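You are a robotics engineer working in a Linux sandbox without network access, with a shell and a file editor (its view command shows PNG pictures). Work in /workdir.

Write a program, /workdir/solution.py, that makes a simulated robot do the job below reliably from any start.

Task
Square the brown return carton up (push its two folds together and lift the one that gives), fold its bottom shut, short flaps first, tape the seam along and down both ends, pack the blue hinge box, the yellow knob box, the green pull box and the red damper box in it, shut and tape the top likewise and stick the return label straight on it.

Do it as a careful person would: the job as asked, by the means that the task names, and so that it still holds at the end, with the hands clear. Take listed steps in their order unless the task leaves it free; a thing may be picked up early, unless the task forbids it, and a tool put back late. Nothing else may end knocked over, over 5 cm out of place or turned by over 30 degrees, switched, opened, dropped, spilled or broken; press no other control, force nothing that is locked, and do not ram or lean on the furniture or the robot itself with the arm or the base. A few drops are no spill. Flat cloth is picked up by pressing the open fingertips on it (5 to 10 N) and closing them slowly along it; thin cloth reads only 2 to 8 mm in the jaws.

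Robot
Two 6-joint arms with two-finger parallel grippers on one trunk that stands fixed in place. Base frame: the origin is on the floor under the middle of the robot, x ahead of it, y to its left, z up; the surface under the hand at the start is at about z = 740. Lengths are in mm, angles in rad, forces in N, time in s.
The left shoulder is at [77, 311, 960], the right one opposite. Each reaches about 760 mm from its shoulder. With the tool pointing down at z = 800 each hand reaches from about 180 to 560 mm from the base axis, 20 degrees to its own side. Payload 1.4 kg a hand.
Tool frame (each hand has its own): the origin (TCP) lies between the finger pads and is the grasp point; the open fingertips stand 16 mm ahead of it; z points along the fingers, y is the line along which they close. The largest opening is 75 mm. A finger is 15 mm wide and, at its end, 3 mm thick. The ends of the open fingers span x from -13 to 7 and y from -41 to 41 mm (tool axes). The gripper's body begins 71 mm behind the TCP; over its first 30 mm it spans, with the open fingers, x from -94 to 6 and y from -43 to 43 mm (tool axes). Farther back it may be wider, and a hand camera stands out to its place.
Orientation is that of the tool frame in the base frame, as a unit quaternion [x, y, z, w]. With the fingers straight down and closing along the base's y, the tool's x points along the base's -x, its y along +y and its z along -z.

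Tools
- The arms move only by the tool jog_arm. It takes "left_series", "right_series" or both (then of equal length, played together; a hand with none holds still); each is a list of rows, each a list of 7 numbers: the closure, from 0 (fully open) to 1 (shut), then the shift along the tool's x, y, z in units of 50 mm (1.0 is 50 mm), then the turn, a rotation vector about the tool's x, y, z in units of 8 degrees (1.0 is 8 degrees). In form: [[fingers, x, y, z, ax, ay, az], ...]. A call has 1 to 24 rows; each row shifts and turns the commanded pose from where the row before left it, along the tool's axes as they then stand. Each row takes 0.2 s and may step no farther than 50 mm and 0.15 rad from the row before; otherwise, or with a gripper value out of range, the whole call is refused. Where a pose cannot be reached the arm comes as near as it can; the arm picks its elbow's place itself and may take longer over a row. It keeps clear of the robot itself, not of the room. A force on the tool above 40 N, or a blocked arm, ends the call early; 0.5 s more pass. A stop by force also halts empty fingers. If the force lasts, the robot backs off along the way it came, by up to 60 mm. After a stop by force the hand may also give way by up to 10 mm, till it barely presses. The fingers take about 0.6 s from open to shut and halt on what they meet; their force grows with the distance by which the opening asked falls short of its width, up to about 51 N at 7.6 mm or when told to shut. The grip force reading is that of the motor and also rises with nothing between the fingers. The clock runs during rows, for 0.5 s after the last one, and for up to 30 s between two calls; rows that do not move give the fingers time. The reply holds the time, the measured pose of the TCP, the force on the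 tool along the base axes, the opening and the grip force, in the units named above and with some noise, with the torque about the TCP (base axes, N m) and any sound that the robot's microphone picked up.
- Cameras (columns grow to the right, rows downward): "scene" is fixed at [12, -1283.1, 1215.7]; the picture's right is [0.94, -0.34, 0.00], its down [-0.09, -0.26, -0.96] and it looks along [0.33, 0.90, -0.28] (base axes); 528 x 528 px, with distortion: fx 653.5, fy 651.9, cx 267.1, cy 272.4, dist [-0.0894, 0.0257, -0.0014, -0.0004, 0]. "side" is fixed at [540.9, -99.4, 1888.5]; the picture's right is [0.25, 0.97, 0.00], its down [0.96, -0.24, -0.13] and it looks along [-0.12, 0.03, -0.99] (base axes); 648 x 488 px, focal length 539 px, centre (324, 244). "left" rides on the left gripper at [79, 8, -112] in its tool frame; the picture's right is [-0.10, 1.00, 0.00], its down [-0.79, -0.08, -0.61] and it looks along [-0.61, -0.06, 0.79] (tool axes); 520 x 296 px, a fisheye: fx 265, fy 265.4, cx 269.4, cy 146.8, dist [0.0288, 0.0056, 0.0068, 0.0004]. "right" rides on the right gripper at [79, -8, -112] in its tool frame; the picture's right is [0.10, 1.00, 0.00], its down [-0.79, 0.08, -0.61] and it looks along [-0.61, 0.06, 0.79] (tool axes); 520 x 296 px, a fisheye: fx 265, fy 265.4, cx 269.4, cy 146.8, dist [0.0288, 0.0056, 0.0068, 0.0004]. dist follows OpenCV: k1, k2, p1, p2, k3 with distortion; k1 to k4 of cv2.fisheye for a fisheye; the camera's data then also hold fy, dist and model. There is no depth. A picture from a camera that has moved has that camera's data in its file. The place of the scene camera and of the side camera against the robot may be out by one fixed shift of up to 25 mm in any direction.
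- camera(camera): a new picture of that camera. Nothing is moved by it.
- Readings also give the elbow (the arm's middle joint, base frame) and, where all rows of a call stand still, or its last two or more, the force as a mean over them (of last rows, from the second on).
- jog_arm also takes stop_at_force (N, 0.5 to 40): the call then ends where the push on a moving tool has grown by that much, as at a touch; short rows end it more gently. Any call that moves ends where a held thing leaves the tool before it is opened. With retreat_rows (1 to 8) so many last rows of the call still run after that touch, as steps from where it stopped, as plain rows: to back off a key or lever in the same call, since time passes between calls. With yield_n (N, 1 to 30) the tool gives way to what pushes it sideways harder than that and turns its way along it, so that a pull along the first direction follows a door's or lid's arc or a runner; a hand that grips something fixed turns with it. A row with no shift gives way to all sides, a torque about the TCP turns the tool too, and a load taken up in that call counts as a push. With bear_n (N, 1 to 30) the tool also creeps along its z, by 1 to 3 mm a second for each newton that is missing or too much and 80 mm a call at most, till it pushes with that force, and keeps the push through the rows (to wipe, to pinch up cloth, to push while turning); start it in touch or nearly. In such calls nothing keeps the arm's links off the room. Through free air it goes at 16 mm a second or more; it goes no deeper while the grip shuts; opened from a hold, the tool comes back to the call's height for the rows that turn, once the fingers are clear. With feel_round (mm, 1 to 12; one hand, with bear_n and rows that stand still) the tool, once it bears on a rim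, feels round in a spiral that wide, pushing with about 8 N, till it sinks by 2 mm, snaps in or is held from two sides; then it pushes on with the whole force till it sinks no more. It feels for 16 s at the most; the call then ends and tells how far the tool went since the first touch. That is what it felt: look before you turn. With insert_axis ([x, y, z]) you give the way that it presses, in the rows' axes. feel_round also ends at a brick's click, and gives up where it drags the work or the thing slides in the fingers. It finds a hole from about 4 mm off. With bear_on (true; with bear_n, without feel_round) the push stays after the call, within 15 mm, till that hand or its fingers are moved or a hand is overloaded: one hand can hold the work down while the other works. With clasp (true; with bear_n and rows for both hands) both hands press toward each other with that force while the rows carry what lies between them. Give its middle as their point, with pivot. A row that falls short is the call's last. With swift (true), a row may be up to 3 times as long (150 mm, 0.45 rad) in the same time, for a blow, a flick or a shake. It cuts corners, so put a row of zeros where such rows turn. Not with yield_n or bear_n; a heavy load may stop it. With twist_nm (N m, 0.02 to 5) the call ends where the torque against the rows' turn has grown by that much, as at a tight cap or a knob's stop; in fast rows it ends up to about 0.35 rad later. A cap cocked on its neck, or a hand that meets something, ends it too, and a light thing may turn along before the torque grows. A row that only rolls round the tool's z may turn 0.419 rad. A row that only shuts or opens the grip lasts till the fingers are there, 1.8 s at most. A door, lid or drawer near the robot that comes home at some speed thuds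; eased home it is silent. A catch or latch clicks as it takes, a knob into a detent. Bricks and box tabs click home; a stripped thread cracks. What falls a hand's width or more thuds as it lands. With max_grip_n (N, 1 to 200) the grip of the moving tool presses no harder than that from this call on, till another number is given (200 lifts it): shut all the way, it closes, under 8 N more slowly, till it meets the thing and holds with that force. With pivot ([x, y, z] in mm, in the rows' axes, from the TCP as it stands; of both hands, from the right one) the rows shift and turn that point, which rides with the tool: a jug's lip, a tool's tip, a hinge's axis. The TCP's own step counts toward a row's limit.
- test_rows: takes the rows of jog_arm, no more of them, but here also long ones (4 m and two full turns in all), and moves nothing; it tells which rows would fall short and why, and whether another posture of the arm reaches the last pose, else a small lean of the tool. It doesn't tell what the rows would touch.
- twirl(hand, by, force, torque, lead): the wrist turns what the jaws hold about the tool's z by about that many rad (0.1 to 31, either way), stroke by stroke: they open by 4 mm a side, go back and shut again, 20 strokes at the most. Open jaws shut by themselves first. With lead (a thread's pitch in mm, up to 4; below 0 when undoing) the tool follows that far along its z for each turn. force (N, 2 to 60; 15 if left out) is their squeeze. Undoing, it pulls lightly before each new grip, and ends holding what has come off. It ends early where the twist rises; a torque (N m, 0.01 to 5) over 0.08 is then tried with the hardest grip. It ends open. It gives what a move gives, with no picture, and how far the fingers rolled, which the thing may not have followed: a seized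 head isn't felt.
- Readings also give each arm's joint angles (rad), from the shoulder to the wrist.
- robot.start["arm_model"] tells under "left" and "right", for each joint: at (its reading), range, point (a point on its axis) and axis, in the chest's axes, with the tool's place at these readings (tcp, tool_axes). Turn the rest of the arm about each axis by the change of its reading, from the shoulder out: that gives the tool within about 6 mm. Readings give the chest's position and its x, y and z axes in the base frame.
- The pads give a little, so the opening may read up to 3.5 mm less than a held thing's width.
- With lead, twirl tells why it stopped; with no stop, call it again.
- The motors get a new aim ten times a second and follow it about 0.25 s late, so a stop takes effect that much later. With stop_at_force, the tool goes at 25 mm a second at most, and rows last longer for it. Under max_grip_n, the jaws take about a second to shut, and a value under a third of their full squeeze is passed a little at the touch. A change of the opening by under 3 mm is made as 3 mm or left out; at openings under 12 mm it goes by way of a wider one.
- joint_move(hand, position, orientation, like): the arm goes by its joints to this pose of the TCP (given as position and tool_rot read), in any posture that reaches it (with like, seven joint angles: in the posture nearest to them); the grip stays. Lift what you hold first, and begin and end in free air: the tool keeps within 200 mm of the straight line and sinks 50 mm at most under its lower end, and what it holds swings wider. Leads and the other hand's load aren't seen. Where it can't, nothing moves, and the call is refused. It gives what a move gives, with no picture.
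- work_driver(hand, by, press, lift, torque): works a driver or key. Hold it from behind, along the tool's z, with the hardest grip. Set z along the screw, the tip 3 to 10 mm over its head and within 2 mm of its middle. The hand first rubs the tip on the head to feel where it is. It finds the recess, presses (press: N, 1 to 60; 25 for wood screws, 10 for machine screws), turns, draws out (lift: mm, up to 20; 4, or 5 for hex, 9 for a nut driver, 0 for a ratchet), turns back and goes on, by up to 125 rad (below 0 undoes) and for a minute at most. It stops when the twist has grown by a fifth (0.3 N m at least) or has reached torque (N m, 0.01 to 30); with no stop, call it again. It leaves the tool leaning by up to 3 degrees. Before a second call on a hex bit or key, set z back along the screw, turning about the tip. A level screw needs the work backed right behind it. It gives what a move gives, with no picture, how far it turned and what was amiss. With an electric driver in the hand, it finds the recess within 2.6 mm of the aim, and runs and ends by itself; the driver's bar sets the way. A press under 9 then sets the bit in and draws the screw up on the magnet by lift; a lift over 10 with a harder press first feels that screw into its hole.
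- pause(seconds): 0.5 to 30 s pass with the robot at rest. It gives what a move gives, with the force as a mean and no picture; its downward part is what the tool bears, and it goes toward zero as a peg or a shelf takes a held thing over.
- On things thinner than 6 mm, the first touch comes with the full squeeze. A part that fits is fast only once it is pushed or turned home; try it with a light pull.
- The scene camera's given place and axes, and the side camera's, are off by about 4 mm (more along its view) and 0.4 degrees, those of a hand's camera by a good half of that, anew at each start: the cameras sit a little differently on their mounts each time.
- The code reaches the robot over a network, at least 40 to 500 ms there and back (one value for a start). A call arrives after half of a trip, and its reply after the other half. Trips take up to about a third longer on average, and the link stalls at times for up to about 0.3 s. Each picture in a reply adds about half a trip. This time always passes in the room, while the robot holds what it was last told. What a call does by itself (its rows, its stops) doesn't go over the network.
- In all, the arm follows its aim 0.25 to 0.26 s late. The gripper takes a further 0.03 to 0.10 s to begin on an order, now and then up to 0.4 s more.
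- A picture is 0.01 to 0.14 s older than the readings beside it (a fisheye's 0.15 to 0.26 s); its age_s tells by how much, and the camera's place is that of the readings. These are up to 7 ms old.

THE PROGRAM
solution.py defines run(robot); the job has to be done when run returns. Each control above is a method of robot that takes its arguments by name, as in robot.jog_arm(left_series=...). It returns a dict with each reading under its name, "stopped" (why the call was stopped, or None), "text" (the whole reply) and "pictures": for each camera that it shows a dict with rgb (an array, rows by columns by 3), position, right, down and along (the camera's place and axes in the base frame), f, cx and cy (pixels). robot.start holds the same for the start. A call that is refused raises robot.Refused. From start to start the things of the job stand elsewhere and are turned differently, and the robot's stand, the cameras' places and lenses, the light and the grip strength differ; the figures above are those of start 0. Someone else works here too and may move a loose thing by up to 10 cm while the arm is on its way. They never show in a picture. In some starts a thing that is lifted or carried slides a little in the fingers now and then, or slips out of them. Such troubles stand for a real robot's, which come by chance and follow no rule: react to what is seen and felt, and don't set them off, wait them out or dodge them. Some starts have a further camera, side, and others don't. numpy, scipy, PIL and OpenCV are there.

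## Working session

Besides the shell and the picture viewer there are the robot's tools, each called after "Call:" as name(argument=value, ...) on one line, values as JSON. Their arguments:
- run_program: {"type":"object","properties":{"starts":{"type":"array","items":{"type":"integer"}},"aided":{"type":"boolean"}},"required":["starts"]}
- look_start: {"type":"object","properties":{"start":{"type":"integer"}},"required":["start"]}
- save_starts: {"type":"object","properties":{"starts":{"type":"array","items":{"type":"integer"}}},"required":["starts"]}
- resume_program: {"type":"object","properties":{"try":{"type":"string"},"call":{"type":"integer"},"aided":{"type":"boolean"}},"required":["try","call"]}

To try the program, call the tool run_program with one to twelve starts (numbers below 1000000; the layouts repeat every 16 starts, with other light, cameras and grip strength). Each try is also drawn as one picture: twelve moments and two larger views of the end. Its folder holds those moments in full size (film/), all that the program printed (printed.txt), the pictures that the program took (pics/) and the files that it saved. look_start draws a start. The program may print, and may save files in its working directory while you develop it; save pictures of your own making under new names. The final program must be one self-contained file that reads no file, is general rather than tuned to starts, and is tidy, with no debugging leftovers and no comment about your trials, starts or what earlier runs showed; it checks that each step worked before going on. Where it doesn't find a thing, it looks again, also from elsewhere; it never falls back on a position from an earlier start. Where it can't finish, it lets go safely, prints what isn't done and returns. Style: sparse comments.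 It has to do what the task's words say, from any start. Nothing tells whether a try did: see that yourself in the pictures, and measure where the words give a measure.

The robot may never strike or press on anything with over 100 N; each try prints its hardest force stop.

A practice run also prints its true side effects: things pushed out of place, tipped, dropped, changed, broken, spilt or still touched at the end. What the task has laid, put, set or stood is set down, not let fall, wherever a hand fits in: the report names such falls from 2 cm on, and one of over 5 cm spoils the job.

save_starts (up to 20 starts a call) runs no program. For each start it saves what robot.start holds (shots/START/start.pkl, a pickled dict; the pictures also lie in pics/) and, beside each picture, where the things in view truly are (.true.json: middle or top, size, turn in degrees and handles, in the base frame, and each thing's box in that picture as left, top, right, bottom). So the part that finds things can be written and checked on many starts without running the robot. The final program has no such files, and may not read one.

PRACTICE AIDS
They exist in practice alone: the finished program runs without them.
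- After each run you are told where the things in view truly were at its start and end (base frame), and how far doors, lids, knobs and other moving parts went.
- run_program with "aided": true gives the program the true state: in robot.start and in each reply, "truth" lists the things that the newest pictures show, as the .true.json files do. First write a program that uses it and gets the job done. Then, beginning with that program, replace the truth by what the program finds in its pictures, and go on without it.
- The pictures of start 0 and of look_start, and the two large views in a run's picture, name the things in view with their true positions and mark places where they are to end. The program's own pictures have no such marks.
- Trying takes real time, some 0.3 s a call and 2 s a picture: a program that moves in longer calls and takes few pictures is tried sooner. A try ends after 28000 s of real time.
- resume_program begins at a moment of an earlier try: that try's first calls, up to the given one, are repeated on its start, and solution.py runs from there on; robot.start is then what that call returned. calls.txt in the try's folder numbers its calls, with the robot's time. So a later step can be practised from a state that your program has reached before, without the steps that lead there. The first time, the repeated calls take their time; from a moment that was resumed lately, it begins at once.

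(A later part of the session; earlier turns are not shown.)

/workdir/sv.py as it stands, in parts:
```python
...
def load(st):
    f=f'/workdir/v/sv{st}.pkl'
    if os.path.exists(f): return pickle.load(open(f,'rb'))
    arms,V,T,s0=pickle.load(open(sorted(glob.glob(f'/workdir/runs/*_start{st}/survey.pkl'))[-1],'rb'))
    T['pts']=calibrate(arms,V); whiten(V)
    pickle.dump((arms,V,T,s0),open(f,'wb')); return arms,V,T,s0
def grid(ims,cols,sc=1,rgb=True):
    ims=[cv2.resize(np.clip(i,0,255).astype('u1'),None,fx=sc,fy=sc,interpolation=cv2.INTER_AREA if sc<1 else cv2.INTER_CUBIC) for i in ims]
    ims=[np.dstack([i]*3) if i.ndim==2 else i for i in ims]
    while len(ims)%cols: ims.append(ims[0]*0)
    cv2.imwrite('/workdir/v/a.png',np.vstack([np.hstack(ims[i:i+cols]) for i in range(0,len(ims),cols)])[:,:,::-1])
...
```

View /workdir/runs/107_start62/film.png

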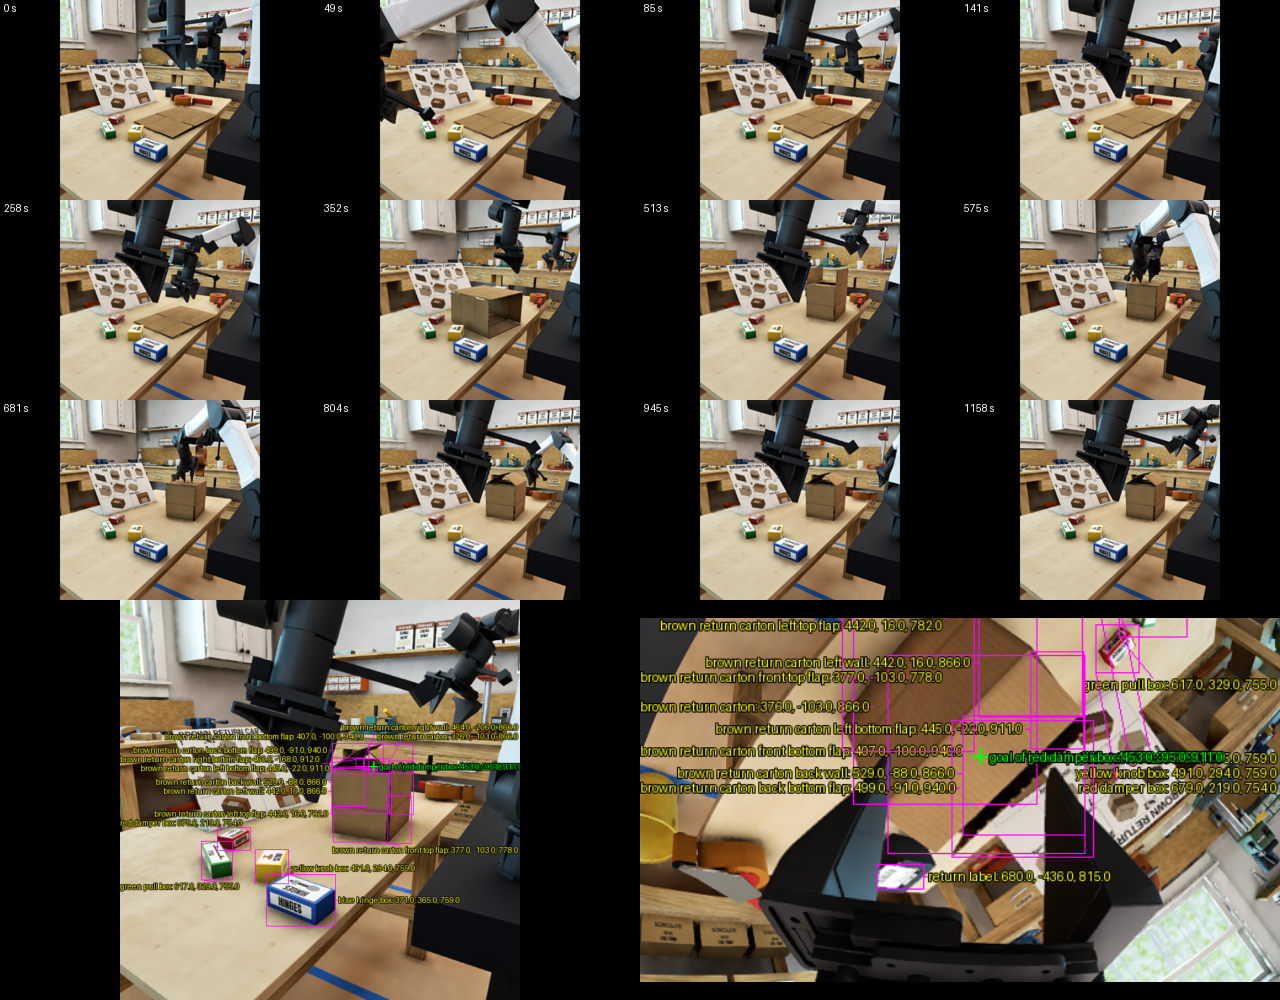

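```bash
cd /workdir; cat dev.py; cat src/e_things.py; cat src/m_work.py
```

```text
"""Development harness: logging, checkpoints, truth."""
import sys,pickle,os,glob,time,traceback
sys.path.insert(0,'/workdir')
import prog
from prog import *
np.set_printoptions(precision=1,suppress=True,linewidth=200)
I=lambda v: np.round(v).astype(int)
CAL={12:[-1.1,.14,.6,.95,-1.82,.4, .1,-.1,1.1,1.2,1.3,-4.8]}
STD=[h+'_'+k for h in ('left','right') for k in ('position','tool_rot','wrist_force','torque','opening','gripper_force','joint angles','elbow')]+['stopped','clock','chest position','chest axes','text','pictures','truth','sound']
NAME={'carton':'carton','gun':'red tape gun','feeder':'label feeder','label':'return label','blue':'blue hinge box','yellow':'yellow knob box','green':'green pull box','red':'red damper box'}
def shell_truth(T,h,lying):
    m=(T['carton']['centre']+T['back wall']['centre'])/2; yaw=wrap(T['carton']['yaw']+90,180); c=place(*m[:2],0,yaw)
    if lying: c=Place(c(-(76-(h-101))/2,0,0),c.R)
    end='bottom' if h==LEGS else 'top'; A=[]
    for side in (FAR,LEFT,NEAR,RIGHT):
        dirn=c.R@turn(Z,side)@X
        if lying: A.append(0); continue
        k=max((k for k in T if k.endswith(end+' flap')),key=lambda k:(T[k]['centre']-m)@dirn); A.append(T[k]['now'])
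    o=c.local(T['back wall']['centre'])-c.local(T['carton']['centre']); o=o*np.sign(o[2 if lying else 0])
    return np.r_[c.p[:2],yaw,deg(np.arcsin(np.clip(o[1]/153.5,-1,1))),A]
class Dev:
    n=0; W=place(0,0,0);  quiet=False; clock=0; keep=False
    def say(s,*a):
        with open('log.txt','a') as f: print(*a,file=f)
    def note(s,*a): s.say(f'[{s.n} {s.clock:.0f}s]',*a)
    def call(s,control,**args):
        r=super().call(control,**args); s.n+=1; s.clock=r.get('clock',s.clock); s.take(r)
        if control=='camera' and s.keep:
            c=dict(r['pictures'][args['camera']]); c.update(cam=args['camera'],n=s.n,truth=r.get('truth'))
            pickle.dump(c,open(f'shot_{s.n:04d}_{c["cam"]}.pkl','wb'))
        extra=[f'{k[:70]}: {str(v)[:110]}' for k,v in r.items() if k not in STD and not any(w in k for w in ('allow a turn','taken','mean force','stops so far','stopped in')) and control!='camera']
        if extra or r.get('stopped'): s.note(r.get('stopped') or '',*extra)
        if r.get('stopped') and 'held thing' not in r['stopped'] or 'thud' in str(r.get('heard')):
            for a in s.arms: a.name in str(r.get("stopped")) and s.note("  at",a.name[0],I(deg(a.q)),'p',I(a.pose.p),'told',I(a.told.p),'sent',I(a.sent.p),'F',I(a.force),'o',round(a.opening))
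            if s.T: s.tell()
        return r
    def take(s,r):
        if not hasattr(s,'T'): s.T={}
        for t in r.get('truth') or []:
            t=dict(t)
            for k in ('centre','top','pivot','handles'):
                if k in t: t[k]=s.W(np.array(t[k],float))
            if 'yaw' in t: t['yaw']=round(t['yaw']+s.W.yaw,1)
            s.T[t['name'].replace('brown return ','').replace('carton ','')]=t
    def st(s,tag,*arms):
        for a in arms: s.note(tag,a.name[0],I(a.pose(a.aim.at)),'miss',I(s.miss(a)),I(deg(rotvec(a.aim.R@a.pose.R.T))),'F',I(a.force),'o',round(a.opening))
    def tell(s,*names,cam='scene',tag=''):
        if not s.T: return
        if cam: s.keep=True; s.call('camera',camera=cam); s.keep=False
        c=s.T['carton']; o=f"{tag} carton {I(c['centre'])} yaw {c['yaw']:.0f} tilt {c['tilt']} |"
        for n,t in sorted(s.T.items()):
            if 'now' in t and n!='back wall' and abs(t['now'])>.9: o+=' '+''.join(w[0] for w in n.split()[:2])+' %.0f'%t['now']
        for n in names:
            n=next((k for k in s.T if k.startswith(n+' ') and k.endswith('box')),n)
            if n in s.T: o+=f" | {n} {I(s.T[n]['centre'])} {s.T[n].get('yaw')} {s.T[n].get('tilt')}"
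        s.note(o)
    def save(s,name):
        s.wait(.5); d={k:v for k,v in s.__dict__.items() if k not in ('robot','put_back')}
        pickle.dump(d,open(f'ck_{name}.pkl','wb')); s.note('CHECKPOINT',name)
    def load(s,run,name):
        s.__dict__.update(pickle.load(open(glob.glob(f'/workdir/runs/{run}*/ck_{name}.pkl')[0],'rb')))
        if 'flaps' in s.__dict__ and 'shorts' not in s.__dict__: s.longs,s.shorts=s.flaps[::2],s.flaps[1::2]
    def align(s):
        if not s.T: return
        ns=['carton',*BOXES]; A=np.array([s.places[n].p[:2] for n in ns]); B=np.array([s.T[NAME[n]]['centre'][:2] for n in ns])
        k=norm(A-B,axis=1)<30; A,B=A[k],B[k]
        a,b=A-A.mean(0),B-B.mean(0); th=deg(np.arctan2(np.sum(b[:,0]*a[:,1]-b[:,1]*a[:,0]),np.sum(a*b)))
        s.W=Place(np.r_[A.mean(0),0]-turn(Z,th)@np.r_[B.mean(0),0],turn(Z,th)); T=list(s.T.values()); s.take(dict(truth=T))
        s.note('survey',I(s.W.p),round(th,1),*[f'{n} {s.err(n,s.places[n])} q{q*100:.0f}' for n,q in zip(LOOKS,s.qualities)])
    def err(s,n,spot):
        t=s.T.get(NAME[n])
        return I(np.r_[(spot.p-t['centre'])[:2],wrap(spot.yaw-t['yaw'],180 if n in BOXES else 360)]) if t else ''
    def report(s,name,views,spot,q):
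        s.note('found',name,I(np.r_[spot.p[:2],spot.yaw]),'err',s.err(name.split()[0],spot),f'q{q*100:.0f}'); s.dump(name,views)
    def report_shell(s,views,x,q,h,lying,shorts,longs):
        s.note('shell',I(x),'err',I(x-shell_truth(s.T,h,lying)) if 'back wall' in s.T else '',f'q{q*100:.0f}')
        s.dump('lying' if lying else 'rim',views,height=h,short=shorts[0],long=longs[0],shorts=shorts,longs=longs,x=x,q=q)
    def report_label(s,views,x,q):
        s.note('label',I(x),'err',s.err('label',place(x[0],x[1],0,x[2])),f'q{q*100:.0f}'); s.dump('label',views,x=x)
    def dump(s,name,views,**k):
        for v in views: v.__dict__.pop('tone',None)
        pickle.dump(dict(views=views,T=s.T,room=s.room,places=s.places,table=s.table,carton=getattr(s,'carton',None),**k),open(f'views_{s.n:04d}_{name.replace(" ","_")}.pkl','wb'))
def guard(job,f):
    try: f(job)
    except Exception: job.note(traceback.format_exc()[-900:])


# ---------------------------------------------------------------- the things

CARD, FLAP, WALL = 3.5, 76, 101
HALF_W, HALF_L, LEGS, BASE = 78.5, 113.5, FLAP + WALL, WALL + CARD
BOXES = {'green': vec(125, 40, 30), 'blue': vec(100, 55, 38), 'red': vec(70, 45, 28), 'yellow': vec(75, 50, 38)}
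FAR, LEFT, NEAR, RIGHT = 0, 90, 180, 270
ROLLER, ROLLER_RADIUS, GUN_WEIGHT, GUN_HEIGHT = vec(141, -50, 0), 12, 5.2, TABLE + 29
GUN_BALLS = vec(*[(x, -17, 0, 22) for x in (-135, -105, -75, -45, -20)], (37, 9, 0, 56), (95, -20, -3, 27),
                (118, -30, 0, 26), (141, -50, -14, 17), (141, -50, 14, 17))


def like(tone, weights):
    return lambda t: np.exp(-(t - tone) ** 2 @ vec(*weights))


def hue(u, v):
    def likeness(t):
        strength = np.clip(4 * (t[..., 1:] @ (u, v) - 1.5 * np.abs(t[..., 1:] @ (v, -u)) - .08), 0, 1)
        return strength * np.clip(2 * t[..., 0] + 3.2, 0, 1) ** 2
    return likeness


def disc(centre, radius):
    strip = plate((-radius * cos(15), -radius * sin(15), 0), 2 * radius * cos(15) * X, 2 * radius * sin(15) * Y)
    return np.array([place(*centre, yaw)(strip) for yaw in range(0, 180, 30)])


def border(size, width):
    return np.array([plate(s * size / 2, -s * size[i] * np.eye(3)[i], -s * width * np.eye(3)[1 - i])
                     for i, s in product((0, 1), (-1, 1))])


# A thing's shape in its own frame, that frame's height, and how it shows on a map and at its edges.
Look = namedtuple('Look', 'plates z stamp level likeness contrast yaws tries')


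def box_look(size, u, v):
    u, v = unit(vec(u, v))
    return Look(solid(-size / 2, size / 2), size[2] / 2, border(size, 4), size[2], hue(u, v), vec(0, u, v) * 5,
                range(0, 180, 15), 12)


FLAT = np.vstack([solid((-111, -123, 4), (35, 123, 9.5)), solid((45, -126.5, 8), (261, 126.5, 12)),
                  solid((-111, -126.5, 0), (110, 126.5, 3.5)), solid((110, -123, 2), (261, 123, 7))])
RED_PARTS = np.vstack([solid((-150, -26.7, -14), (-24, -8.4, 15.4)), disc((37, 9.2, 24), 37)])
LABEL_WHITE = plate((-38, -57, 0), 76 * X, 95.6 * Y)[None]
BROWN, ON_WOOD = like((-.32, .11, .2), (15, 150, 80)), vec(-2, 3, 3)
LOOKS = {'gun': Look(RED_PARTS, 29, RED_PARTS, 50, hue(.97, -.24), vec(0, 3, -3), range(0, 360, 5), 3),
         'carton': Look(FLAT, 0, FLAT[:12], 8, BROWN, ON_WOOD, range(0, 360, 3), 10),
         'feeder': Look(solid((-57.4, -49.2, 0), (59.4, 56.8, 73)), 0, border(vec(124, 124, 0), 18), 70,
                        lambda t: np.clip(-2 * t[..., 0] - 1.2, 0, 1) * (t[..., 1] < .05), vec(-1.5, -1, -1),
                        range(-130, -45, 10), 9),
         'green': box_look(BOXES['green'], -1, .5), 'blue': box_look(BOXES['blue'], -.67, -.75),
         'red': box_look(BOXES['red'], 1, -.25), 'yellow': box_look(BOXES['yellow'], .03, 1.1)}


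def flap(rim, side, angle):
    """The frame on a flap's hinge: x is its outward normal, z runs to its edge."""
    R = rim.R @ turn(Z, side)
    return Place(rim.p + R @ (vec(HALF_L - CARD, 0, -CARD) if side % 180 else vec(HALF_W - CARD, 0, 0)),
                 R @ turn(Y, -angle))


# How the squared carton may be found: the height to its upper hinges, and likely angles of the flaps there.
Stance = namedtuple('Stance', 'height lying shorts longs', defaults=(False, (0,), (0,)))
SHUT = False, (90,), (90,)


def shell(x, height, lying):
    """The squared carton's plates; x holds x, y, yaw, its shear and the angles of its upper flaps."""
    plates = [plate((-HALF_W, -HALF_L, 0), 2 * HALF_W * X, 2 * HALF_L * Y)] if height == BASE else []
    for side, angle in zip((FAR, LEFT, NEAR, RIGHT), x[4:]):
        out, half = (HALF_L, HALF_W) if side % 180 else (HALF_W, HALF_L)
        plates.append(place(0, 0, 0, side)(plate((out, -half, 0), 2 * half * Y, height * Z)))
        plates.append(flap(place(0, 0, height), side, angle)(plate((CARD, 4 - half, 0), 2 * (half - 4) * Y, FLAP * Z)))
    plates = np.array(plates) @ vec([cos(x[3]), sin(x[3]), 0], Y, Z)
    if lying:
        plates = plates @ turn(Y, 90) + vec((height + FLAP) / 2, 0, HALF_W * cos(x[3]))
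    return place(x[0], x[1], TABLE, x[2])(plates)


class GunGrip:
    """A grip on the handle of the lying gun, with the camera toward its nose or its tail."""

    def __init__(self, along, lean, to_nose):
        self.tool = Place(vec(along, -17, -7), down(180 * to_nose, lean))
        self.roller = self.tool.local(ROLLER)
        self.load = GUN_WEIGHT, self.tool.local(vec(-6, -10, 0)), np.c_[self.tool.local(GUN_BALLS[:, :3]), GUN_BALLS[:, 3]]

    def on(self, gun):
        return Aim(gun(self.tool.p), gun.R @ self.tool.R)

    def rolling(self, top, y, z, steep, facing=0, force=0):
        """The roller at y, z over the seam; it presses down, or to the right as facing grows."""
        R = top.R @ turn(Z, -90) @ turn(Y, steep) @ turn(X, 90) @ self.tool.R
        return Aim(top(0, y, z), R, self.roller, top.R @ vec(0, -sin(facing), -cos(facing)) * force)


TAPING = GunGrip(-56, 4, True)



    # the whole job

    def steps(self):
        """Each step's name, its work and, unless the work checks itself, a test of the result."""
        def closing(end, height):
            return [(f'fold the {end} short flaps', lambda: self.fold_short(height), lambda: self.shorts.min() > 35),
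                    (f'fold the {end} long flaps', lambda: self.fold_long(height), lambda: self.longs.min() > 45),
                    (f'tape the {end}', lambda: self.tape(height),
                     lambda: self.stance == Stance(height, *SHUT) and self.tape_shown(height) > .75)]

        return [('find the things', self.survey),
                ('lay the tape gun ready', self.park_gun),
                ('square the carton', lambda: self.handle(self.left, 'carton', self.square),
                 lambda: self.stance and abs(self.shear) < 15),
                ('stand it bottom up', lambda: self.stand_up(LEGS, self.tape_spot), lambda: not self.stance.lying),
                *closing('bottom', LEGS),
                ('lay the boxes ready', lambda: self.make_room(PACK_SPOT.block((-100, -130, 0), (100, 170, 1)), True)),
                ('tip the carton over', self.tip_over, lambda: self.stance.lying),
                ('stand it on its bottom', lambda: self.stand_up(BASE, PACK_SPOT), lambda: not self.stance.lying),
                *[(f'pack the {name} box', partial(self.pack, name)) for name in BOXES],
                *closing('top', BASE),
                ('slide the carton aside', self.last_stand),
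                ('put the tape gun back', self.return_gun),
                ('stick the label on', self.stick_label),
                ('take the hands away', lambda: self.rest(*self.arms))]

    def let_go(self):
        """Sets down what the hands hold and draws them clear."""
        for arm in self.arms:
            with suppress(Trouble):
                if arm.adrift:
                    arm.rebase()
                    self.resync(arm)
                if not arm.weight:
                    arm.hold()
                    self.grip(arm, min(arm.closure, max(1 - (arm.opening + 15) / OPENING, 0)))
                ways = [arm.aim.push(NONE).back(back).by(up * Z) for back, up in ((50, 15), (25, 45), (0, 70))]
                self.go(arm, choose(ways, lambda aim: self.ease(arm, [aim], None, ['carton'], None), 10, -20, 'to draw back'), step=12)
        if self.right.weight:
            with suppress(Trouble):
                self.travel(self.left, ALOFT)
        for arm in self.arms:
            with suppress(Trouble):
                if arm.weight:
                    self.put_back()
        for arm in self.arms[::-1]:
            with suppress(Trouble):
                self.rest(arm)

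    def attempt(self, work, done=None):
        for _ in range(4):
            reason = 'the result does not hold'
            try:
                work()
                if done is None:
                    return
            except (Trouble, ValueError, np.linalg.LinAlgError) as trouble:
                self.note('TROUBLE', trouble, [f.name for f in __import__('traceback').extract_tb(trouble.__traceback__)][1:7])
                reason = trouble
                self.let_go()
                if self.stance:
                    self.find_carton(self.stance)
            if done and done():
                return
            self.note('AGAIN', reason)
        raise Trouble(reason)

    def work(self):
        steps = self.steps()
        for i, (_, *step) in enumerate(steps):
            try:
                self.attempt(*step)
            except Trouble as trouble:
                print(f'Stopped: {trouble}. Not done: {", ".join(step[0] for step in steps[i:])}.')
                self.stance = None
                with suppress(Trouble):
                    if self.gun_home and norm(self.places['gun'].p - self.gun_home.p) > 20:
                        self.attempt(self.return_gun)
                self.let_go()
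                return
        print('The carton is packed, taped and labelled.')


def run(robot):
    Job(robot).work()
```

```bash
cd /workdir; cat t10.py | head -40; cat > t27.py <<'E'
from sv import *
d=pickle.load(open('runs/107_start62/views_0426_gun.pkl','rb'))
print(type(d),len(d), [type(x) for x in d])
E
python3 t27.py
```

```text
from t8 import *
import sv
def views(run,pat,i=-1):
    d=pickle.load(open(sorted(glob.glob(f'/workdir/runs/{run}*/views_*{pat}.pkl'))[i],'rb')); return d
def fromdump(d):
    r=t7.R(); r.start=pickle.load(open('shots/0/start.pkl','rb')); b=Aid(r); b.say=lambda *a:print(*a)
    for k in ('T','room','places','table','carton'): setattr(b,k,d[k])
    return b
if __name__=='__main__':
    d=views('080_start24','survey'); b=fromdump(d); V=d['views']; print(b.T['label feeder']['centre'],b.T['label feeder']['yaw'],b.table.p,b.table.yaw, b.inside_table(b.T['label feeder']['centre']))
    for v in V: v.hide(b.blocks('feeder'))
    L=LOOKS['feeder']; m=mosaic(V,L.level,L.likeness)
    for v in V: v.hide([])
    rgb=np.dstack([mosaic(V,70,lambda t,i=i:np.exp((t@np.linalg.inv(TONES))[...,i])*150) for i in range(3)])
    sv.grid([rgb[::-1,::-1],(m*200+40*(b.inside_table(GRID)>-20))[::-1,::-1]],2,1.3)
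<class 'dict'> 6 [<class 'str'>, <class 'str'>, <class 'str'>, <class 'str'>, <class 'str'>, <class 'str'>]
```

```bash
cd /workdir; cat > t27.py <<'E'
from sv import *
V=[]
for n in ('0411','0426','0455'):
    d=pickle.load(open(f'runs/107_start62/views_{n}_gun.pkl','rb')); V+=d['views'][:4 if n!='0455' else 0]
    print(d['T']['red tape gun'])
print(d['table'].p,d['table'].yaw)
grid([v.rgb[::-1,::-1] for v in V],2,1.1)
E
python3 t27.py; for r in runs/10[3-7]_start*; do grep -H "held thing\|thud" $r/log.txt | grep -v "TROUBLE\|AGAIN" | cut -c1-150; done
```

```text
{'name': 'red tape gun', 'centre': array([ 396.4, -577.7,  766. ]), 'size': [307.0, 125.0, 58.0], 'yaw': np.float64(137.3), 'tilt': 174, 'foot_top_z': [721.0, 812.0], 'handles': array([[ 452.9, -653.4,  757. ]])}
{'name': 'red tape gun', 'centre': array([ 396.4, -577.7,  766. ]), 'size': [307.0, 125.0, 58.0], 'yaw': np.float64(137.3), 'tilt': 174, 'foot_top_z': [721.0, 812.0], 'handles': array([[ 452.9, -653.4,  757. ]])}
{'name': 'red tape gun', 'centre': array([ 396.4, -577.7,  766. ]), 'size': [307.0, 125.0, 58.0], 'yaw': np.float64(137.3), 'tilt': 174, 'foot_top_z': [721.0, 812.0], 'handles': array([[ 452.9, -653.4,  757. ]])}
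[632.  20.   0.] 0.0
runs/104_start49/log.txt:[323 599s] stopped in row 5 (left hand): the held thing left the tool; the commanded pose is now the measured one
runs/104_start49/log.txt:[593 1029s] stopped in row 13 (left hand): the held thing left the tool; the commanded pose is now the measured one
runs/104_start49/log.txt:[593 1029s] MISS stopped in row 13 (left hand): the held thing left the tool; the commanded pose is now the measured one
runs/104_start56/log.txt:[709 1219s] stopped in row 4 (left hand): the held thing left the tool; the commanded pose is now the measured one
runs/104_start56/log.txt:[709 1219s] MISS stopped in row 4 (left hand): the held thing left the tool; the commanded pose is now the measured one
runs/107_start62/log.txt:[363 688s]  heard: thud
runs/107_start62/log.txt:[365 689s] stopped in row 1 (right hand): the held thing left the tool; the commanded pose is now the measured onegrep: runs/103_start39/log.txt: No such file or directory
grep: runs/106_start58/log.txt: No such file or directory
```

View /workdir/v/a.png

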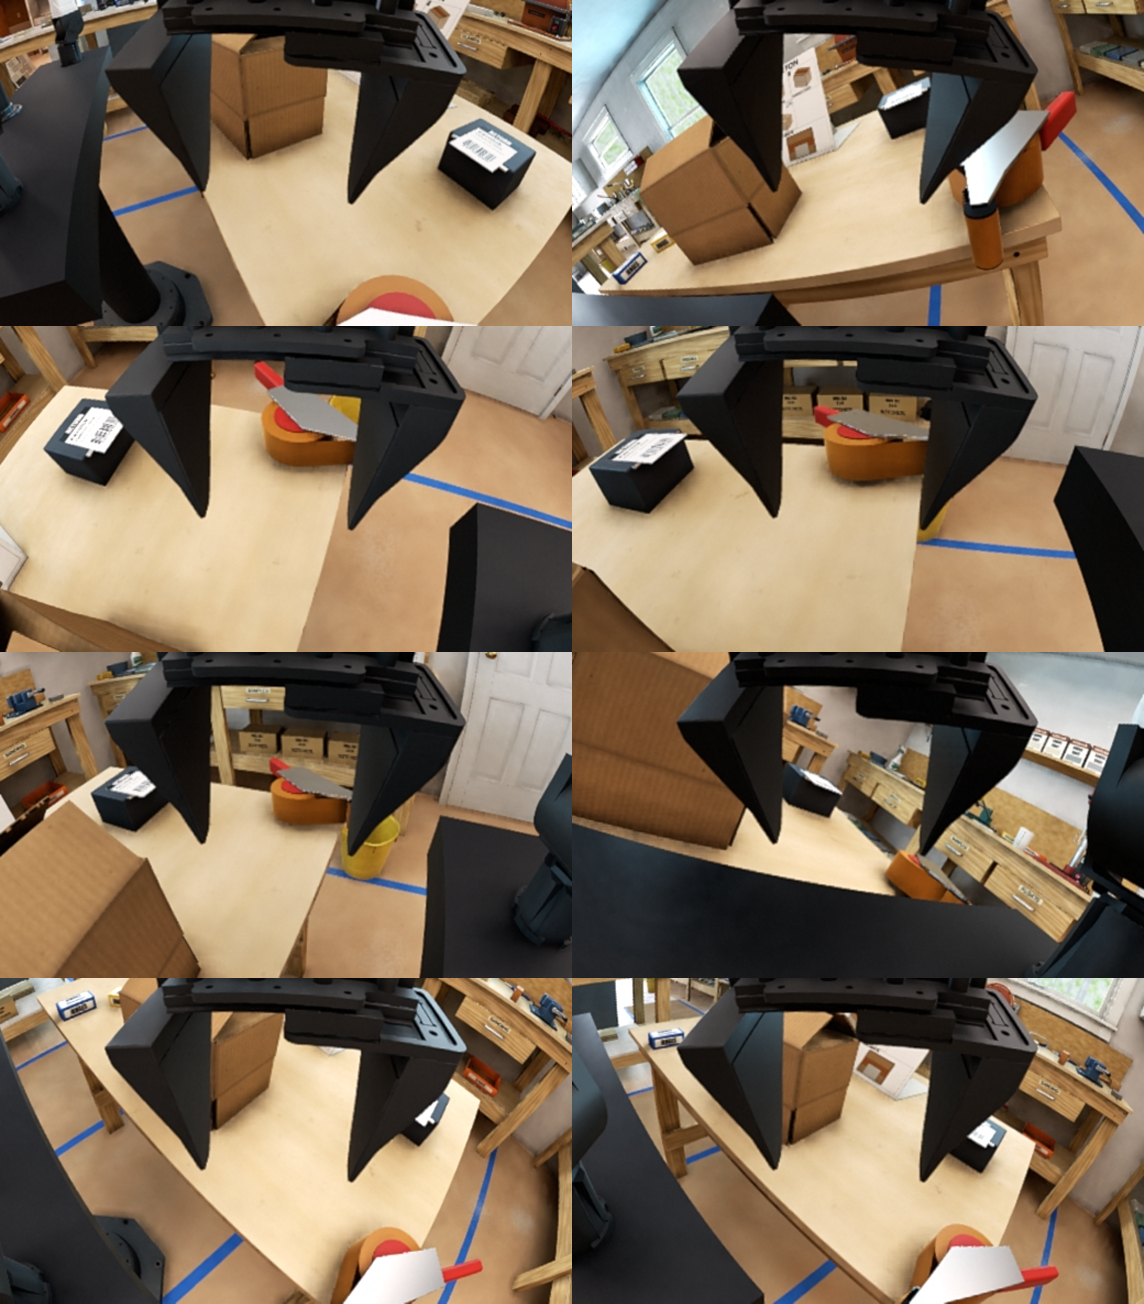

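```bash
cd /workdir; sed -n 46,96p runs/107_start66/log.txt | cut -c1-200; echo ...; sed -n 213,290p runs/107_start66/log.txt | cut -c1-200
```

```text
[350 632s] CHECKPOINT long
[350 632s] tape spot [437 -85 740] 6.000000000000001 33 36
[350 632s] off [-6.4  1.2 -0.6]
[362 646s] found gun [ 387 -403  -81] err [-1 -1  0] q85
[366 654s] found gun hover [ 388 -401  -81] err [0 2 0] q83
[370 658s] gun r [ 363 -350  761] miss [-1 -1  1] [0 0 0] F [ 0 -1  0] o 22
[376 668s] hub 10004 0.34
[382 679s] MISS the gun slid in the fingers
[396 696s] found gun [ 387 -409  -79] err [ 0 -1  0] q82
[400 705s] found gun hover [ 387 -406  -80] err [0 2 0] q84
[402 708s] gun r [ 361 -356  761] miss [-1 -1  1] [0 0 0] F [-1  0  3] o 22
[409 719s] hub 10858 0.32
[416 731s] MISS the gun slid in the fingers
[430 746s] found gun [ 389 -413  -79] err [0 0 0] q78
[433 753s] found gun hover [ 388 -413  -79] err [0 0 0] q81
[436 757s] gun r [ 362 -362  762] miss [-1  0  0] [0 0 0] F [-2  1  0] o 22
[443 768s] hub 9989 0.02
[446 776s] flattened l [420 -68 913] miss [ 9 -6  7] [-2 -2  0] F [-1  1 20] o 37
[447 776s]  carton [353 -92 866] yaw -85 tilt 90 | bb 91 bt 1 fb 91 ft 1 lb 94 lw 90 rb 94 rw 90 | red tape gun [ 442 -301 1079] -83.6 90
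[454 784s] roller [  -1 -129  -61] [-128  -58   80  -90    0] [-4.1 -0.5  4.3] [0. 0. 0.]
[455 788s]  heard: rip, rip
[455 788s] stroke 20 [ -2 -94  13]
[456 788s]  carton [354 -92 866] yaw -85 tilt 90 | bb 91 bt 1 fb 91 lb 94 lw 90 rb 94 rw 90
[458 791s] roller [ -3 -95  11] [-90  12  78   0   9] [-3.6 -0.2  0. ] [0. 0. 0.]
[461 794s] roller [ -3 -77  11] [-70  12  70   0  12] [-2.8  0.8  0. ] [0. 0. 0.]
[464 802s]  heard: rip
[465 802s]  heard: rip
[467 804s]  heard: rip
[469 806s]  heard: rip
[471 808s]  heard: rip
[473 809s]  heard: rip
[476 811s]  heard: rip
[478 813s]  heard: rip
[480 815s]  heard: rip
[482 816s]  heard: rip
[492 824s] roller [  0 131  -1] [130   0  15  90   0] [ 0.3 -0.5 -0.5] [0. 0. 0.]
[497 829s] roller [ -1 130 -22] [130 -20   0  90   0] [ 0.2 -0.2 -0.3] [0. 0. 0.]
[497 829s] hold [18. 10.  0.] [ 44 -35 -83]
[503 838s] hold l [445 -73 917] miss [3 0 4] [0 0 0] F [-2  1 12] o 0
[504 838s]  carton [354 -97 866] yaw -85 tilt 90 | bb 90 bt 2 fb 91 ft 1 lb 94 lw 90 rb 94 rw 90 | red tape gun [399 180 954] -85.6 91
[508 840s]  heard: rip
[513 844s]  heard: rip
[518 848s] roller [  7 128 -60] [126 -58   0  90   0] [ 0.5  0.  -0.8] [ 2.1 -0.4  0. ]
[518 848s] hold l [448 -73 917] miss [-1  0  3] [0 0 0] F [-1  1 12] o 0
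[519 848s]  carton [357 -96 866] yaw -85 tilt 90 | bb 91 bt 4 fb 91 ft 1 lb 94 lw 90 rb 94 rw 90 | red tape gun [403 178 916] -84.6 92
[523 859s]  heard: snap
[550 906s] shell [434 -87   6   1  89  87  87  88] err [ 2  1  1  1 -2 -7 -4 -6] q52
[576 947s] shell [434 -87   5   2  90  90  85  88] err [ 1  1  0  1 -1 -4 -6 -6] q55
[576 947s] tape [100 100 100]
[577 958s] CHECKPOINT taped
[590 976s] found red [422 490 160] err [ 2 -1 -1] q66
...
[1162 1870s] CHECKPOINT long2
[1162 1870s] tape spot [443 -85 740] 6.000000000000001 10 2
[1162 1870s] off [-10.7   3.9   1.3]
[1170 1883s] shifted l [432  28 823] miss [ 0  0 -1] [1 1 0] F [0 3 1] o 0
[1170 1883s] shifted r [ 455 -195  822] miss [ 0 -3  0] [-1  0  0] F [ 0 -3  0] o 0
[1191 1915s] shell [433 -83   7   1  55  90  54  93] err [ 0  1  1  0  1  3  2 -1] q66
[1191 1915s] off [-10.1   3.4   1.1]
[1199 1929s] shifted l [431  28 824] miss [ 0  0 -2] [0 1 0] F [-1  1  1] o 0
[1199 1929s] shifted r [ 456 -195  823] miss [-2 -3 -1] [-1  0  0] F [ 0 -3  1] o 0
[1220 1963s] shell [433 -84   7   1  55  86  53  92] err [ 0  0  0  1  2 -1  1 -2] q67
[1220 1963s] off [-10.    2.3   0.5]
[1232 1978s] found gun [ 390 -406  -80] err [-1 -1  0] q86
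[1235 1983s] found gun hover [ 390 -403  -80] err [-1  2  0] q83
[1239 1988s] gun r [ 361 -354  760] miss [3 0 2] [ 0 -1  0] F [ 0 -1  0] o 22
[1245 1998s] hub 12374 0.78
[1251 2009s] MISS the gun slid in the fingers
[1265 2025s] found gun [ 397 -418  -80] err [ 1 -1  0] q80
[1269 2034s] found gun hover [ 395 -417  -80] err [-1  0 -1] q82
[1273 2039s] gun r [ 370 -366  761] miss [1 0 1] [0 0 0] F [1 0 0] o 22
[1279 2049s] hub 12027 0.28
[1282 2057s] flattened l [419 -63 841] miss [ 13 -11   7] [-2 -2  1] F [-3  2 21] o 37
[1283 2057s]  carton [509 -76 792] yaw -84 tilt 90 | bb 90 bt 90 fb 90 ft 90 lb 90 lt 90 lw 90 rb 90 rt 94 rw 90 | red tape gun [ 451 -300 1078] -73.6 93
[1290 2065s] roller [  -2 -128  -61] [-128  -58   80  -90    0] [-5.1 -0.7  6. ] [0. 0. 0.]
[1291 2070s]  heard: rip, snap, rip
[1291 2070s] stroke 20 [ -2 -94  11]
[1292 2070s]  carton [509 -76 792] yaw -84 tilt 90 | bb 90 bt 90 fb 90 ft 90 lb 90 lt 90 lw 90 rb 90 rt 94 rw 90
[1294 2072s] roller [ -3 -95   9] [-90  12  78   0   9] [-4.7 -0.2  0. ] [0. 0. 0.]
[1295 2073s]  heard: rip
[1297 2075s] roller [ -4 -77   9] [-70  12  70   0  12] [-4.1  0.9  0. ] [0. 0. 0.]
[1300 2083s]  heard: rip
[1301 2084s]  heard: rip
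[1303 2086s]  heard: rip
[1305 2087s]  heard: rip
[1307 2089s]  heard: rip
[1309 2090s]  heard: rip
[1311 2092s]  heard: rip
[1313 2094s]  heard: rip
[1316 2096s]  heard: rip
[1318 2098s]  heard: rip
[1328 2105s] roller [  1 131  -1] [130   0  15  90   0] [ 0.2 -0.3 -0.4] [0. 0. 0.]
[1332 2109s] roller [ -1 130 -19] [130 -20   5  90   0] [ 0.3  0.  -0.4] [0. 0. 0.]
[1332 2109s] hold [18. 10.  0.] [ 44 -35 -83]
[1338 2118s] hold l [445 -68 844] miss [ 5 -4  4] [0 0 0] F [-3  2 11] o 0
[1339 2118s]  carton [509 -76 792] yaw -84 tilt 90 | bb 90 bt 90 fb 90 ft 90 lb 90 lt 90 lw 90 rb 90 rt 94 rw 90 | red tape gun [398 177 893] -80.6 92
[1342 2120s]  heard: rip
[1348 2124s]  heard: rip
[1350 2126s]  heard: snap, rip
[1353 2128s] roller [  5 127 -60] [126 -58   5  90   0] [ 0.5  0.1 -0.6] [ 5.2 -5.3  0. ]
[1353 2128s] hold l [448 -71 845] miss [ 2 -1  3] [0 0 0] F [-6  5 11] o 0
[1354 2128s]  carton [511 -77 792] yaw -84 tilt 90 | bb 90 bt 90 fb 90 ft 90 lb 90 lt 90 lw 90 rb 90 rt 94 rw 90 | red tape gun [401 174 853] -79.6 92
[1358 2139s]  heard: snap
[1385 2187s] shell [435 -85   7   1  92  91  90  92] err [ 0  1  1  0  2  1 -1 -2] q66
[1385 2187s] tape [100  35 100]
[1385 2187s] AGAIN the result does not hold
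[1385 2187s] tape spot [443 -85 740] 6.000000000000001 10 5
[1385 2187s] off [-8.   0.7  1.2]
[1393 2201s] shifted l [431  27 825] miss [ 0  1 -3] [1 1 1] F [0 3 0] o 0
[1393 2201s] shifted r [ 456 -196  821] miss [-1 -2  1] [0 0 0] F [-1 -5 -1] o 0
[1414 2231s] shell [435 -83   6   2  90  93  88  90] err [ 0  2  0  1  0  3 -2 -4] q71
[1414 2231s] off [-7.7  2.8  0.4]
[1426 2248s] found gun [ 390 -404  -80] err [0 0 0] q83
[1429 2252s] found gun hover [ 390 -402  -80] err [0 2 0] q83
[1433 2256s] gun r [ 364 -353  762] miss [-1  1  0] [0 0 0] F [-1  0  1] o 22
[1439 2266s] hub 10629 1.1
[1445 2278s] MISS the gun slid in the fingers
[1459 2295s] found gun [ 396 -420  -80] err [-1  0  0] q79
[1463 2303s] found gun hover [ 395 -419  -80] err [-1  0  0] q83
[1466 2307s] gun r [ 370 -368  761] miss [-1  1  1] [0 0 0] F [-2  1  1] o 22
[1473 2318s] hub 10787 0.47
[1480 2330s] MISS the gun slid in the fingers
[1494 2349s] found gun [ 397 -426  -77] err [-1  0  0] q75
[1498 2358s] found gun hover [ 397 -423  -78] err [-1  2  0] q79
[1502 2362s] gun r [ 368 -375  761] miss [0 0 1] [0 0 0] F [1 0 1] o 22
[1509 2373s] hub 10491 0.38
[1516 2385s] MISS the gun slid in the fingers
[1530 2402s] found gun [ 397 -431  -75] err [-1  0  0] q83
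[1533 2409s] found gun hover [ 397 -430  -76] err [-1  0  0] q81
[1537 2413s] gun r [ 367 -381  762] miss [-1  0  0] [0 0 0] F [-2  1  1] o 22
```

```bash
cd /workdir; for r in runs/10[3-7]_start*; do [ -f $r/log.txt ] && echo $r $(grep " hub " $r/log.txt | awk '{print $4"/"$5}'); done
```

```text
runs/104_start48 8814/0.11 9215/0.07
runs/104_start49 9352/0.06 8475/0.04
runs/104_start50
runs/104_start51 11260/0.01 12204/0.39 11689/0.01
runs/104_start52 7527/0.02 8148/0.02
runs/104_start53 8899/0.02 8356/0.02
runs/104_start54 8092/0.07 7895/0.06
runs/104_start55 8735/0.03 8534/0.03 8411/0.04
runs/104_start56 8514/0.07 9747/0.03
runs/104_start57 7427/0.03 7625/0.05
runs/104_start58 6412/0.04 6196/0.04
runs/104_start59 6883/0.05 7109/0.04
runs/105_start58
runs/107_start60 8550/0.09 8387/0.03
runs/107_start61 7465/0.05 6765/0.02
runs/107_start62 13139/0.02
runs/107_start63 9299/0.09 10358/0.07
runs/107_start64 9157/0.06 9901/0.04
runs/107_start65 9945/0.02 9501/0.02
runs/107_start66 10004/0.34 10858/0.32 9989/0.02 12374/0.78 12027/0.28 10629/1.1 10787/0.47 10491/0.38 10218/0.04
runs/107_start67 8932/0.01 9920/0.02
runs/107_start68 8200/0.02 7419/0.06
runs/107_start69 8616/0.3 8166/0.03 8109/0.03
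runs/107_start70 10524/0.02 9355/0.03
runs/107_start71 9841/0.06 10558/0.06
```

```bash
cd /workdir; cat src/k_label.py; sed -n 246,280p runs/107_start68/log.txt | cut -c1-220; for r in runs/10[4-7]_start*; do [ -f $r/log.txt ] && echo $r $(grep " label \[.*err" $r/log.txt | tail -1 | cut -c1-100); done
```

```text
    # the label

    @staticmethod
    def label_grip(label, slant, pitch=33, y=-42, z=0):
        return Aim(label(0, y, z), label.R @ turn(X, -pitch) @ turn(Z, 90 + slant) @ frame(X, Y), TIP)

    def peeling(self, label, slant, pitch):
        return [self.label_grip(label, slant, pitch, y, z) for y, z in ((-80, 3), (-42, 3), (-52, 10), (-75, 30), (-100, 95))]

    def laying(self, label, slant):
        return [self.label_grip(label, slant, 33, y, z) for y, z in ((-28, 90), (-15, 70), (-22, 55), (-30, 40), (-36, 22), (-39, 7))]

    @staticmethod
    def label_place(carton):
        return Place(carton(-33, 0, BASE + CARD), carton.R)

    @staticmethod
    def fed_label(feeder):
        return Place(feeder(0, -26, 75), feeder.R)

    def last_stand(self):
        """Slides the shut carton to where it is clear of the gun's place and the label can be laid."""
        right, label, balls = self.right, self.fed_label(self.places['feeder']), self.gun_home(GUN_BALLS[:, :3])
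        self.peel = choose(sorted(product(range(-30, 51, 10), (25, 30, 35, 40)), key=lambda grip: abs(grip[0]) + 2 * grip[1]), lambda grip: self.ease(
            right, self.peeling(label, *grip), .6, ['feeder', 'gun', 'carton'], tips=False), 10, -5, 'to take the label')

        def rate(spot):
            block = spot.block((-HALF_W, -HALF_L, 0), (HALF_W, HALF_L, BASE))
            return min((distance(balls, block) - GUN_BALLS[:, 3]).min() - 35, distance(label.p, block) - 150,
                       self.ease(right, self.laying(self.label_place(spot), self.peel[0]), 1, ['carton', 'gun']))

        spots = [place(430, y, TABLE, yaw) for yaw in (0, -10, -20) for y in range(-20, 161, 20)]
        spot = choose(spots, rate, 12, -20, 'for the carton')
        self.note('last stand', self.peel, I(spot.p), round(spot.yaw))
        self.stand_at(spot, BASE)

    def take_label(self):
        right = self.right
        feeder = self.find('feeder', right)
        label = self.find_label(self.views, self.fed_label(feeder))
        if label is None:
            raise Trouble('there is no label on the feeder')
        slant = self.peel[0]
        pitch = choose(range(25, 46, 5), lambda pitch: self.ease(right, self.peeling(label, slant, pitch), .6, ['feeder'], tips=False),
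                       10, -10, 'to take the label')
        aims = self.peeling(label, slant, pitch)
        self.travel(right, aims[0], .6)
        self.check_stayed('feeder', right)
        self.settle(right)
        self.go(right, aims[1], step=10)
        self.grip(right, 1)
        self.go(right, *aims[2:], step=8)
        hanging = Place(aims[-1].point, label.R @ turn(X, -pitch - 14))
        right.hold(balls=[(*right.pose.local(hanging(x, y, 0)), 20) for x, y in product((-22, 22), (10, 45, 85))])

    def lay_label(self):
        """Holds the label over its place, straightens it by the other hand's camera and lays it on, far end first."""
        left, right = self.arms
        spot, slant = self.label_place(self.carton), self.peel[0]
        self.travel(right, self.laying(spot, slant)[0], pace=.6)
        self.settle(right)
        right.hold()
        self.room['label'] = [spot.block((-45, -50, 0), (45, 60, 105))]
        label = self.find_label(self.circle(left, spot(0, 0, 60), 4, 230, 320, 15), Place(spot(0, 0, 62), spot.R), 42)
        del self.room['label']
        if label is None:
            raise Miss('the label was missed')
        change = turn(Z, wrap(spot.yaw - label.yaw))
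        aims = self.laying(Place(spot.p + change @ (spot.p - label.p) * (1, 1, 0), change @ spot.R), slant)
        self.go(right, aims[0], step=4, swing=1)
        self.settle(right)
        self.go(right, *aims[1:], step=6)
        self.tell('return label')
        tack = self.dabs(spot, [15], 1)[0]
        self.travel(left, tack.by(40 * Z), 1)
        self.go(left, tack.by(8 * Z), step=15)
        self.press(left, tack, 6)
        self.grip(right, .85)
        self.labelled = True
        self.go(right, *[aims[-1].by(spot.R @ vec(0, y, z)) for y, z in ((-23, 3), (-41, 13), (-50, 45))], step=5)
        self.go(left, tack, tack.by(12 * Z), step=8)
        self.tell('return label')

    def dabs(self, label, places, closure):
        """Aims for the left fingertips, side by side, at places along the label."""
        def way(lean):
            return [Aim(label(0, y, 0), label.R @ down(-90, lean), vec(4, 0, 16)) for y in places]

        return way(choose((25, 35, 15, 45), lambda lean: self.ease(self.left, way(lean), closure, ['carton']), 12, -5, 'to press the label'))

    def stick_label(self):
        left, right = self.arms
        if not self.labelled:
            self.handle(right, 'feeder', lambda: (self.take_label(), self.lay_label()))
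        self.rest(right)
        spot = self.label_place(self.carton)
        dabs = self.dabs(spot, range(48, -49, -12), .4)
        self.travel(left, dabs[0].by(20 * Z), .4)
        self.go(left, *[aim for dab in dabs for aim in (dab.by(8 * Z), dab, dab.push(-11 * Z), dab, dab.by(8 * Z))], dabs[-1].by(40 * Z))
        self.find_carton(Stance(BASE, *SHUT))
        spot = self.label_place(self.carton)
        label = self.find_label(self.views, spot)
        self.tell('return label')
        if label is None or abs(wrap(label.yaw - spot.yaw)) > 6:
            raise Trouble('the label does not lie straight')
[1204 1929s] CHECKPOINT gun
[1216 1943s] found feeder [ 448 -322  -81] err [1 0 0] q74
[1216 1943s] label [ 421 -327  -81  814    0    0] err [-1 -1  0] q73
[1219 1949s] found feeder hover [ 447 -322  -81] err [0 0 0] q71
[1238 1979s] label [379 126  16 907  43   6] err [-1  2  5] q62
[1243 1989s]  carton [506 120 792] yaw -89 tilt 90 | bb 90 bt 90 fb 90 ft 90 lb 90 lt 90 lw 91 rb 90 rt 94 rw 91 | return label [399 118 858] -5.8 6
[1250 2003s]  carton [507 120 792] yaw -89 tilt 90 | bb 90 bt 90 fb 90 ft 90 lb 90 lt 90 lw 91 rb 90 rt 94 rw 91 | return label [398 114 845] -4.8 0
[1277 2066s] shell [430 121   1   0  90  95  89  95] err [-1  1  0  1  0  5 -1  1] q67
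[1277 2066s] label [398 113  -6 845   0  -1] err [-1 -1 -1] q83
[1278 2066s]  carton [507 120 792] yaw -89 tilt 90 | bb 90 bt 90 fb 90 ft 90 lb 90 lt 90 lw 91 rb 90 rt 94 rw 91 | return label [398 114 845] -4.8 0
[1278 2066s] TROUBLE the label does not lie straight ['stick_label']
[1303 2106s] shell [431 120   1  -1  88  91  89  95] err [ 0  0  0  0 -2  1 -1  1] q73
[1303 2106s] AGAIN the label does not lie straight
[1330 2173s] shell [431 121   1   0  89  98  89  95] err [ 0  1 -1  1 -1  8 -1  1] q76
[1330 2173s] label [397 114  -6 846   0  -1] err [-1 -1 -1] q84
[1331 2173s]  carton [507 120 792] yaw -89 tilt 90 | bb 90 bt 90 fb 90 ft 90 lb 90 lt 90 lw 91 rb 90 rt 94 rw 91 | return label [398 114 845] -4.8 0
[1331 2173s] TROUBLE the label does not lie straight ['stick_label']
[1356 2211s] shell [430 121   0   0  89  95  89  92] err [-1  1 -1  1 -1  5 -2 -2] q69
[1356 2211s] AGAIN the label does not lie straight
[1383 2279s] shell [431 120   1  -1  90  95  90  94] err [1 0 0 0 0 5 0 0] q75
[1383 2279s] label [398 114  -5 845   0  -1] err [ 0  0 -1] q81
[1384 2279s]  carton [507 120 792] yaw -89 tilt 90 | bb 90 bt 90 fb 90 ft 90 lb 90 lt 90 lw 91 rb 90 rt 94 rw 91 | return label [398 114 845] -4.8 0
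[1384 2279s] TROUBLE the label does not lie straight ['stick_label']
[1408 2317s] shell [430 120   1  -1  89  90  89  93] err [ 0  0  0  0 -1  0 -1 -1] q71
[1408 2317s] AGAIN the label does not lie straight
[1435 2382s] shell [431 121   1   0  90  96  91  96] err [1 1 0 1 0 7 0 2] q75
[1435 2382s] label [398 114  -6 845   0  -1] err [ 0  0 -1] q81
[1436 2382s]  carton [507 120 792] yaw -89 tilt 90 | bb 90 bt 90 fb 90 ft 90 lb 90 lt 90 lw 91 rb 90 rt 94 rw 91 | return label [398 114 845] -4.8 0
[1436 2382s] TROUBLE the label does not lie straight ['stick_label']
[1461 2423s] shell [431 120   1  -1  97  95  92  94] err [0 0 0 0 7 5 2 0] q74
[1461 2423s] AGAIN the label does not lie straight
[1461 2423s] Traceback (most recent call last):
  File "/workdir/dev.py", line 84, in guard
    try: f(job)
         ~^^^^^
runs/104_start48 [1368 2444s] label [392 -22 1 845 0 -1] err [-1 -1 0] q90
runs/104_start49 [1515 2529s] label [394 -21 -2 845 0 -1] err [ 1 -1 0] q81
runs/104_start50
runs/104_start51 [1291 2032s] label [391 79 1 846 0 -1] err [0 0 0] q76
runs/104_start52 [1322 2333s] label [395 121 0 845 0 -1] err [-1 -1 -1] q83
runs/104_start53 [1259 1993s] label [393 21 1 844 0 -1] err [1 0 0] q90
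runs/104_start54
runs/104_start55 [1935 3132s] label [395 -18 -2 845 0 -1] err [2 0 0] q85
runs/104_start56 [1331 2201s] label [395 -21 0 845 0 -1] err [1 0 0] q89
runs/104_start57 [1346 2490s] label [392 103 -9 845 0 -1] err [0 0 0] q86
runs/104_start58 [1354 2318s] label [394 -17 0 845 0 -1] err [ 1 -1 1] q85
runs/104_start59 [1339 2139s] label [394 81 -1 844 0 -1] err [ 0 -1 -1] q87
runs/105_start58
runs/107_start60 [1307 2111s] label [392 18 0 847 0 -1] err [0 0 0] q78
runs/107_start61 [1364 2341s] label [393 -16 -3 844 0 -1] err [-1 0 0] q76
runs/107_start62
runs/107_start63 [1283 2048s] label [396 37 0 846 0 -1] err [-1 -1 0] q86
runs/107_start64 [1396 2282s] label [391 -18 -1 844 0 -1] err [ 0 -1 0] q78
runs/107_start65 [1342 2272s] label [391 -19 -1 843 0 -1] err [ 1 -2 0] q89
runs/107_start66 [1784 2788s] label [392 -18 1 847 0 -1] err [ 0 -1 0] q82
runs/107_start67 [1369 2206s] label [394 81 0 845 0 -1] err [ 2 -2 0] q85
runs/107_start68 [1435 2382s] label [398 114 -6 845 0 -1] err [ 0 0 -1] q81
runs/107_start69 [1378 2226s] label [392 21 0 844 0 -1] err [-1 -1 0] q87
runs/107_start70 [1291 2263s] label [393 122 0 846 0 -1] err [ 0 -1 0] q82
runs/107_start71 [1774 3420s] label [394 -26 2 844 0 -1] err [ 1 -1 0] q84
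```

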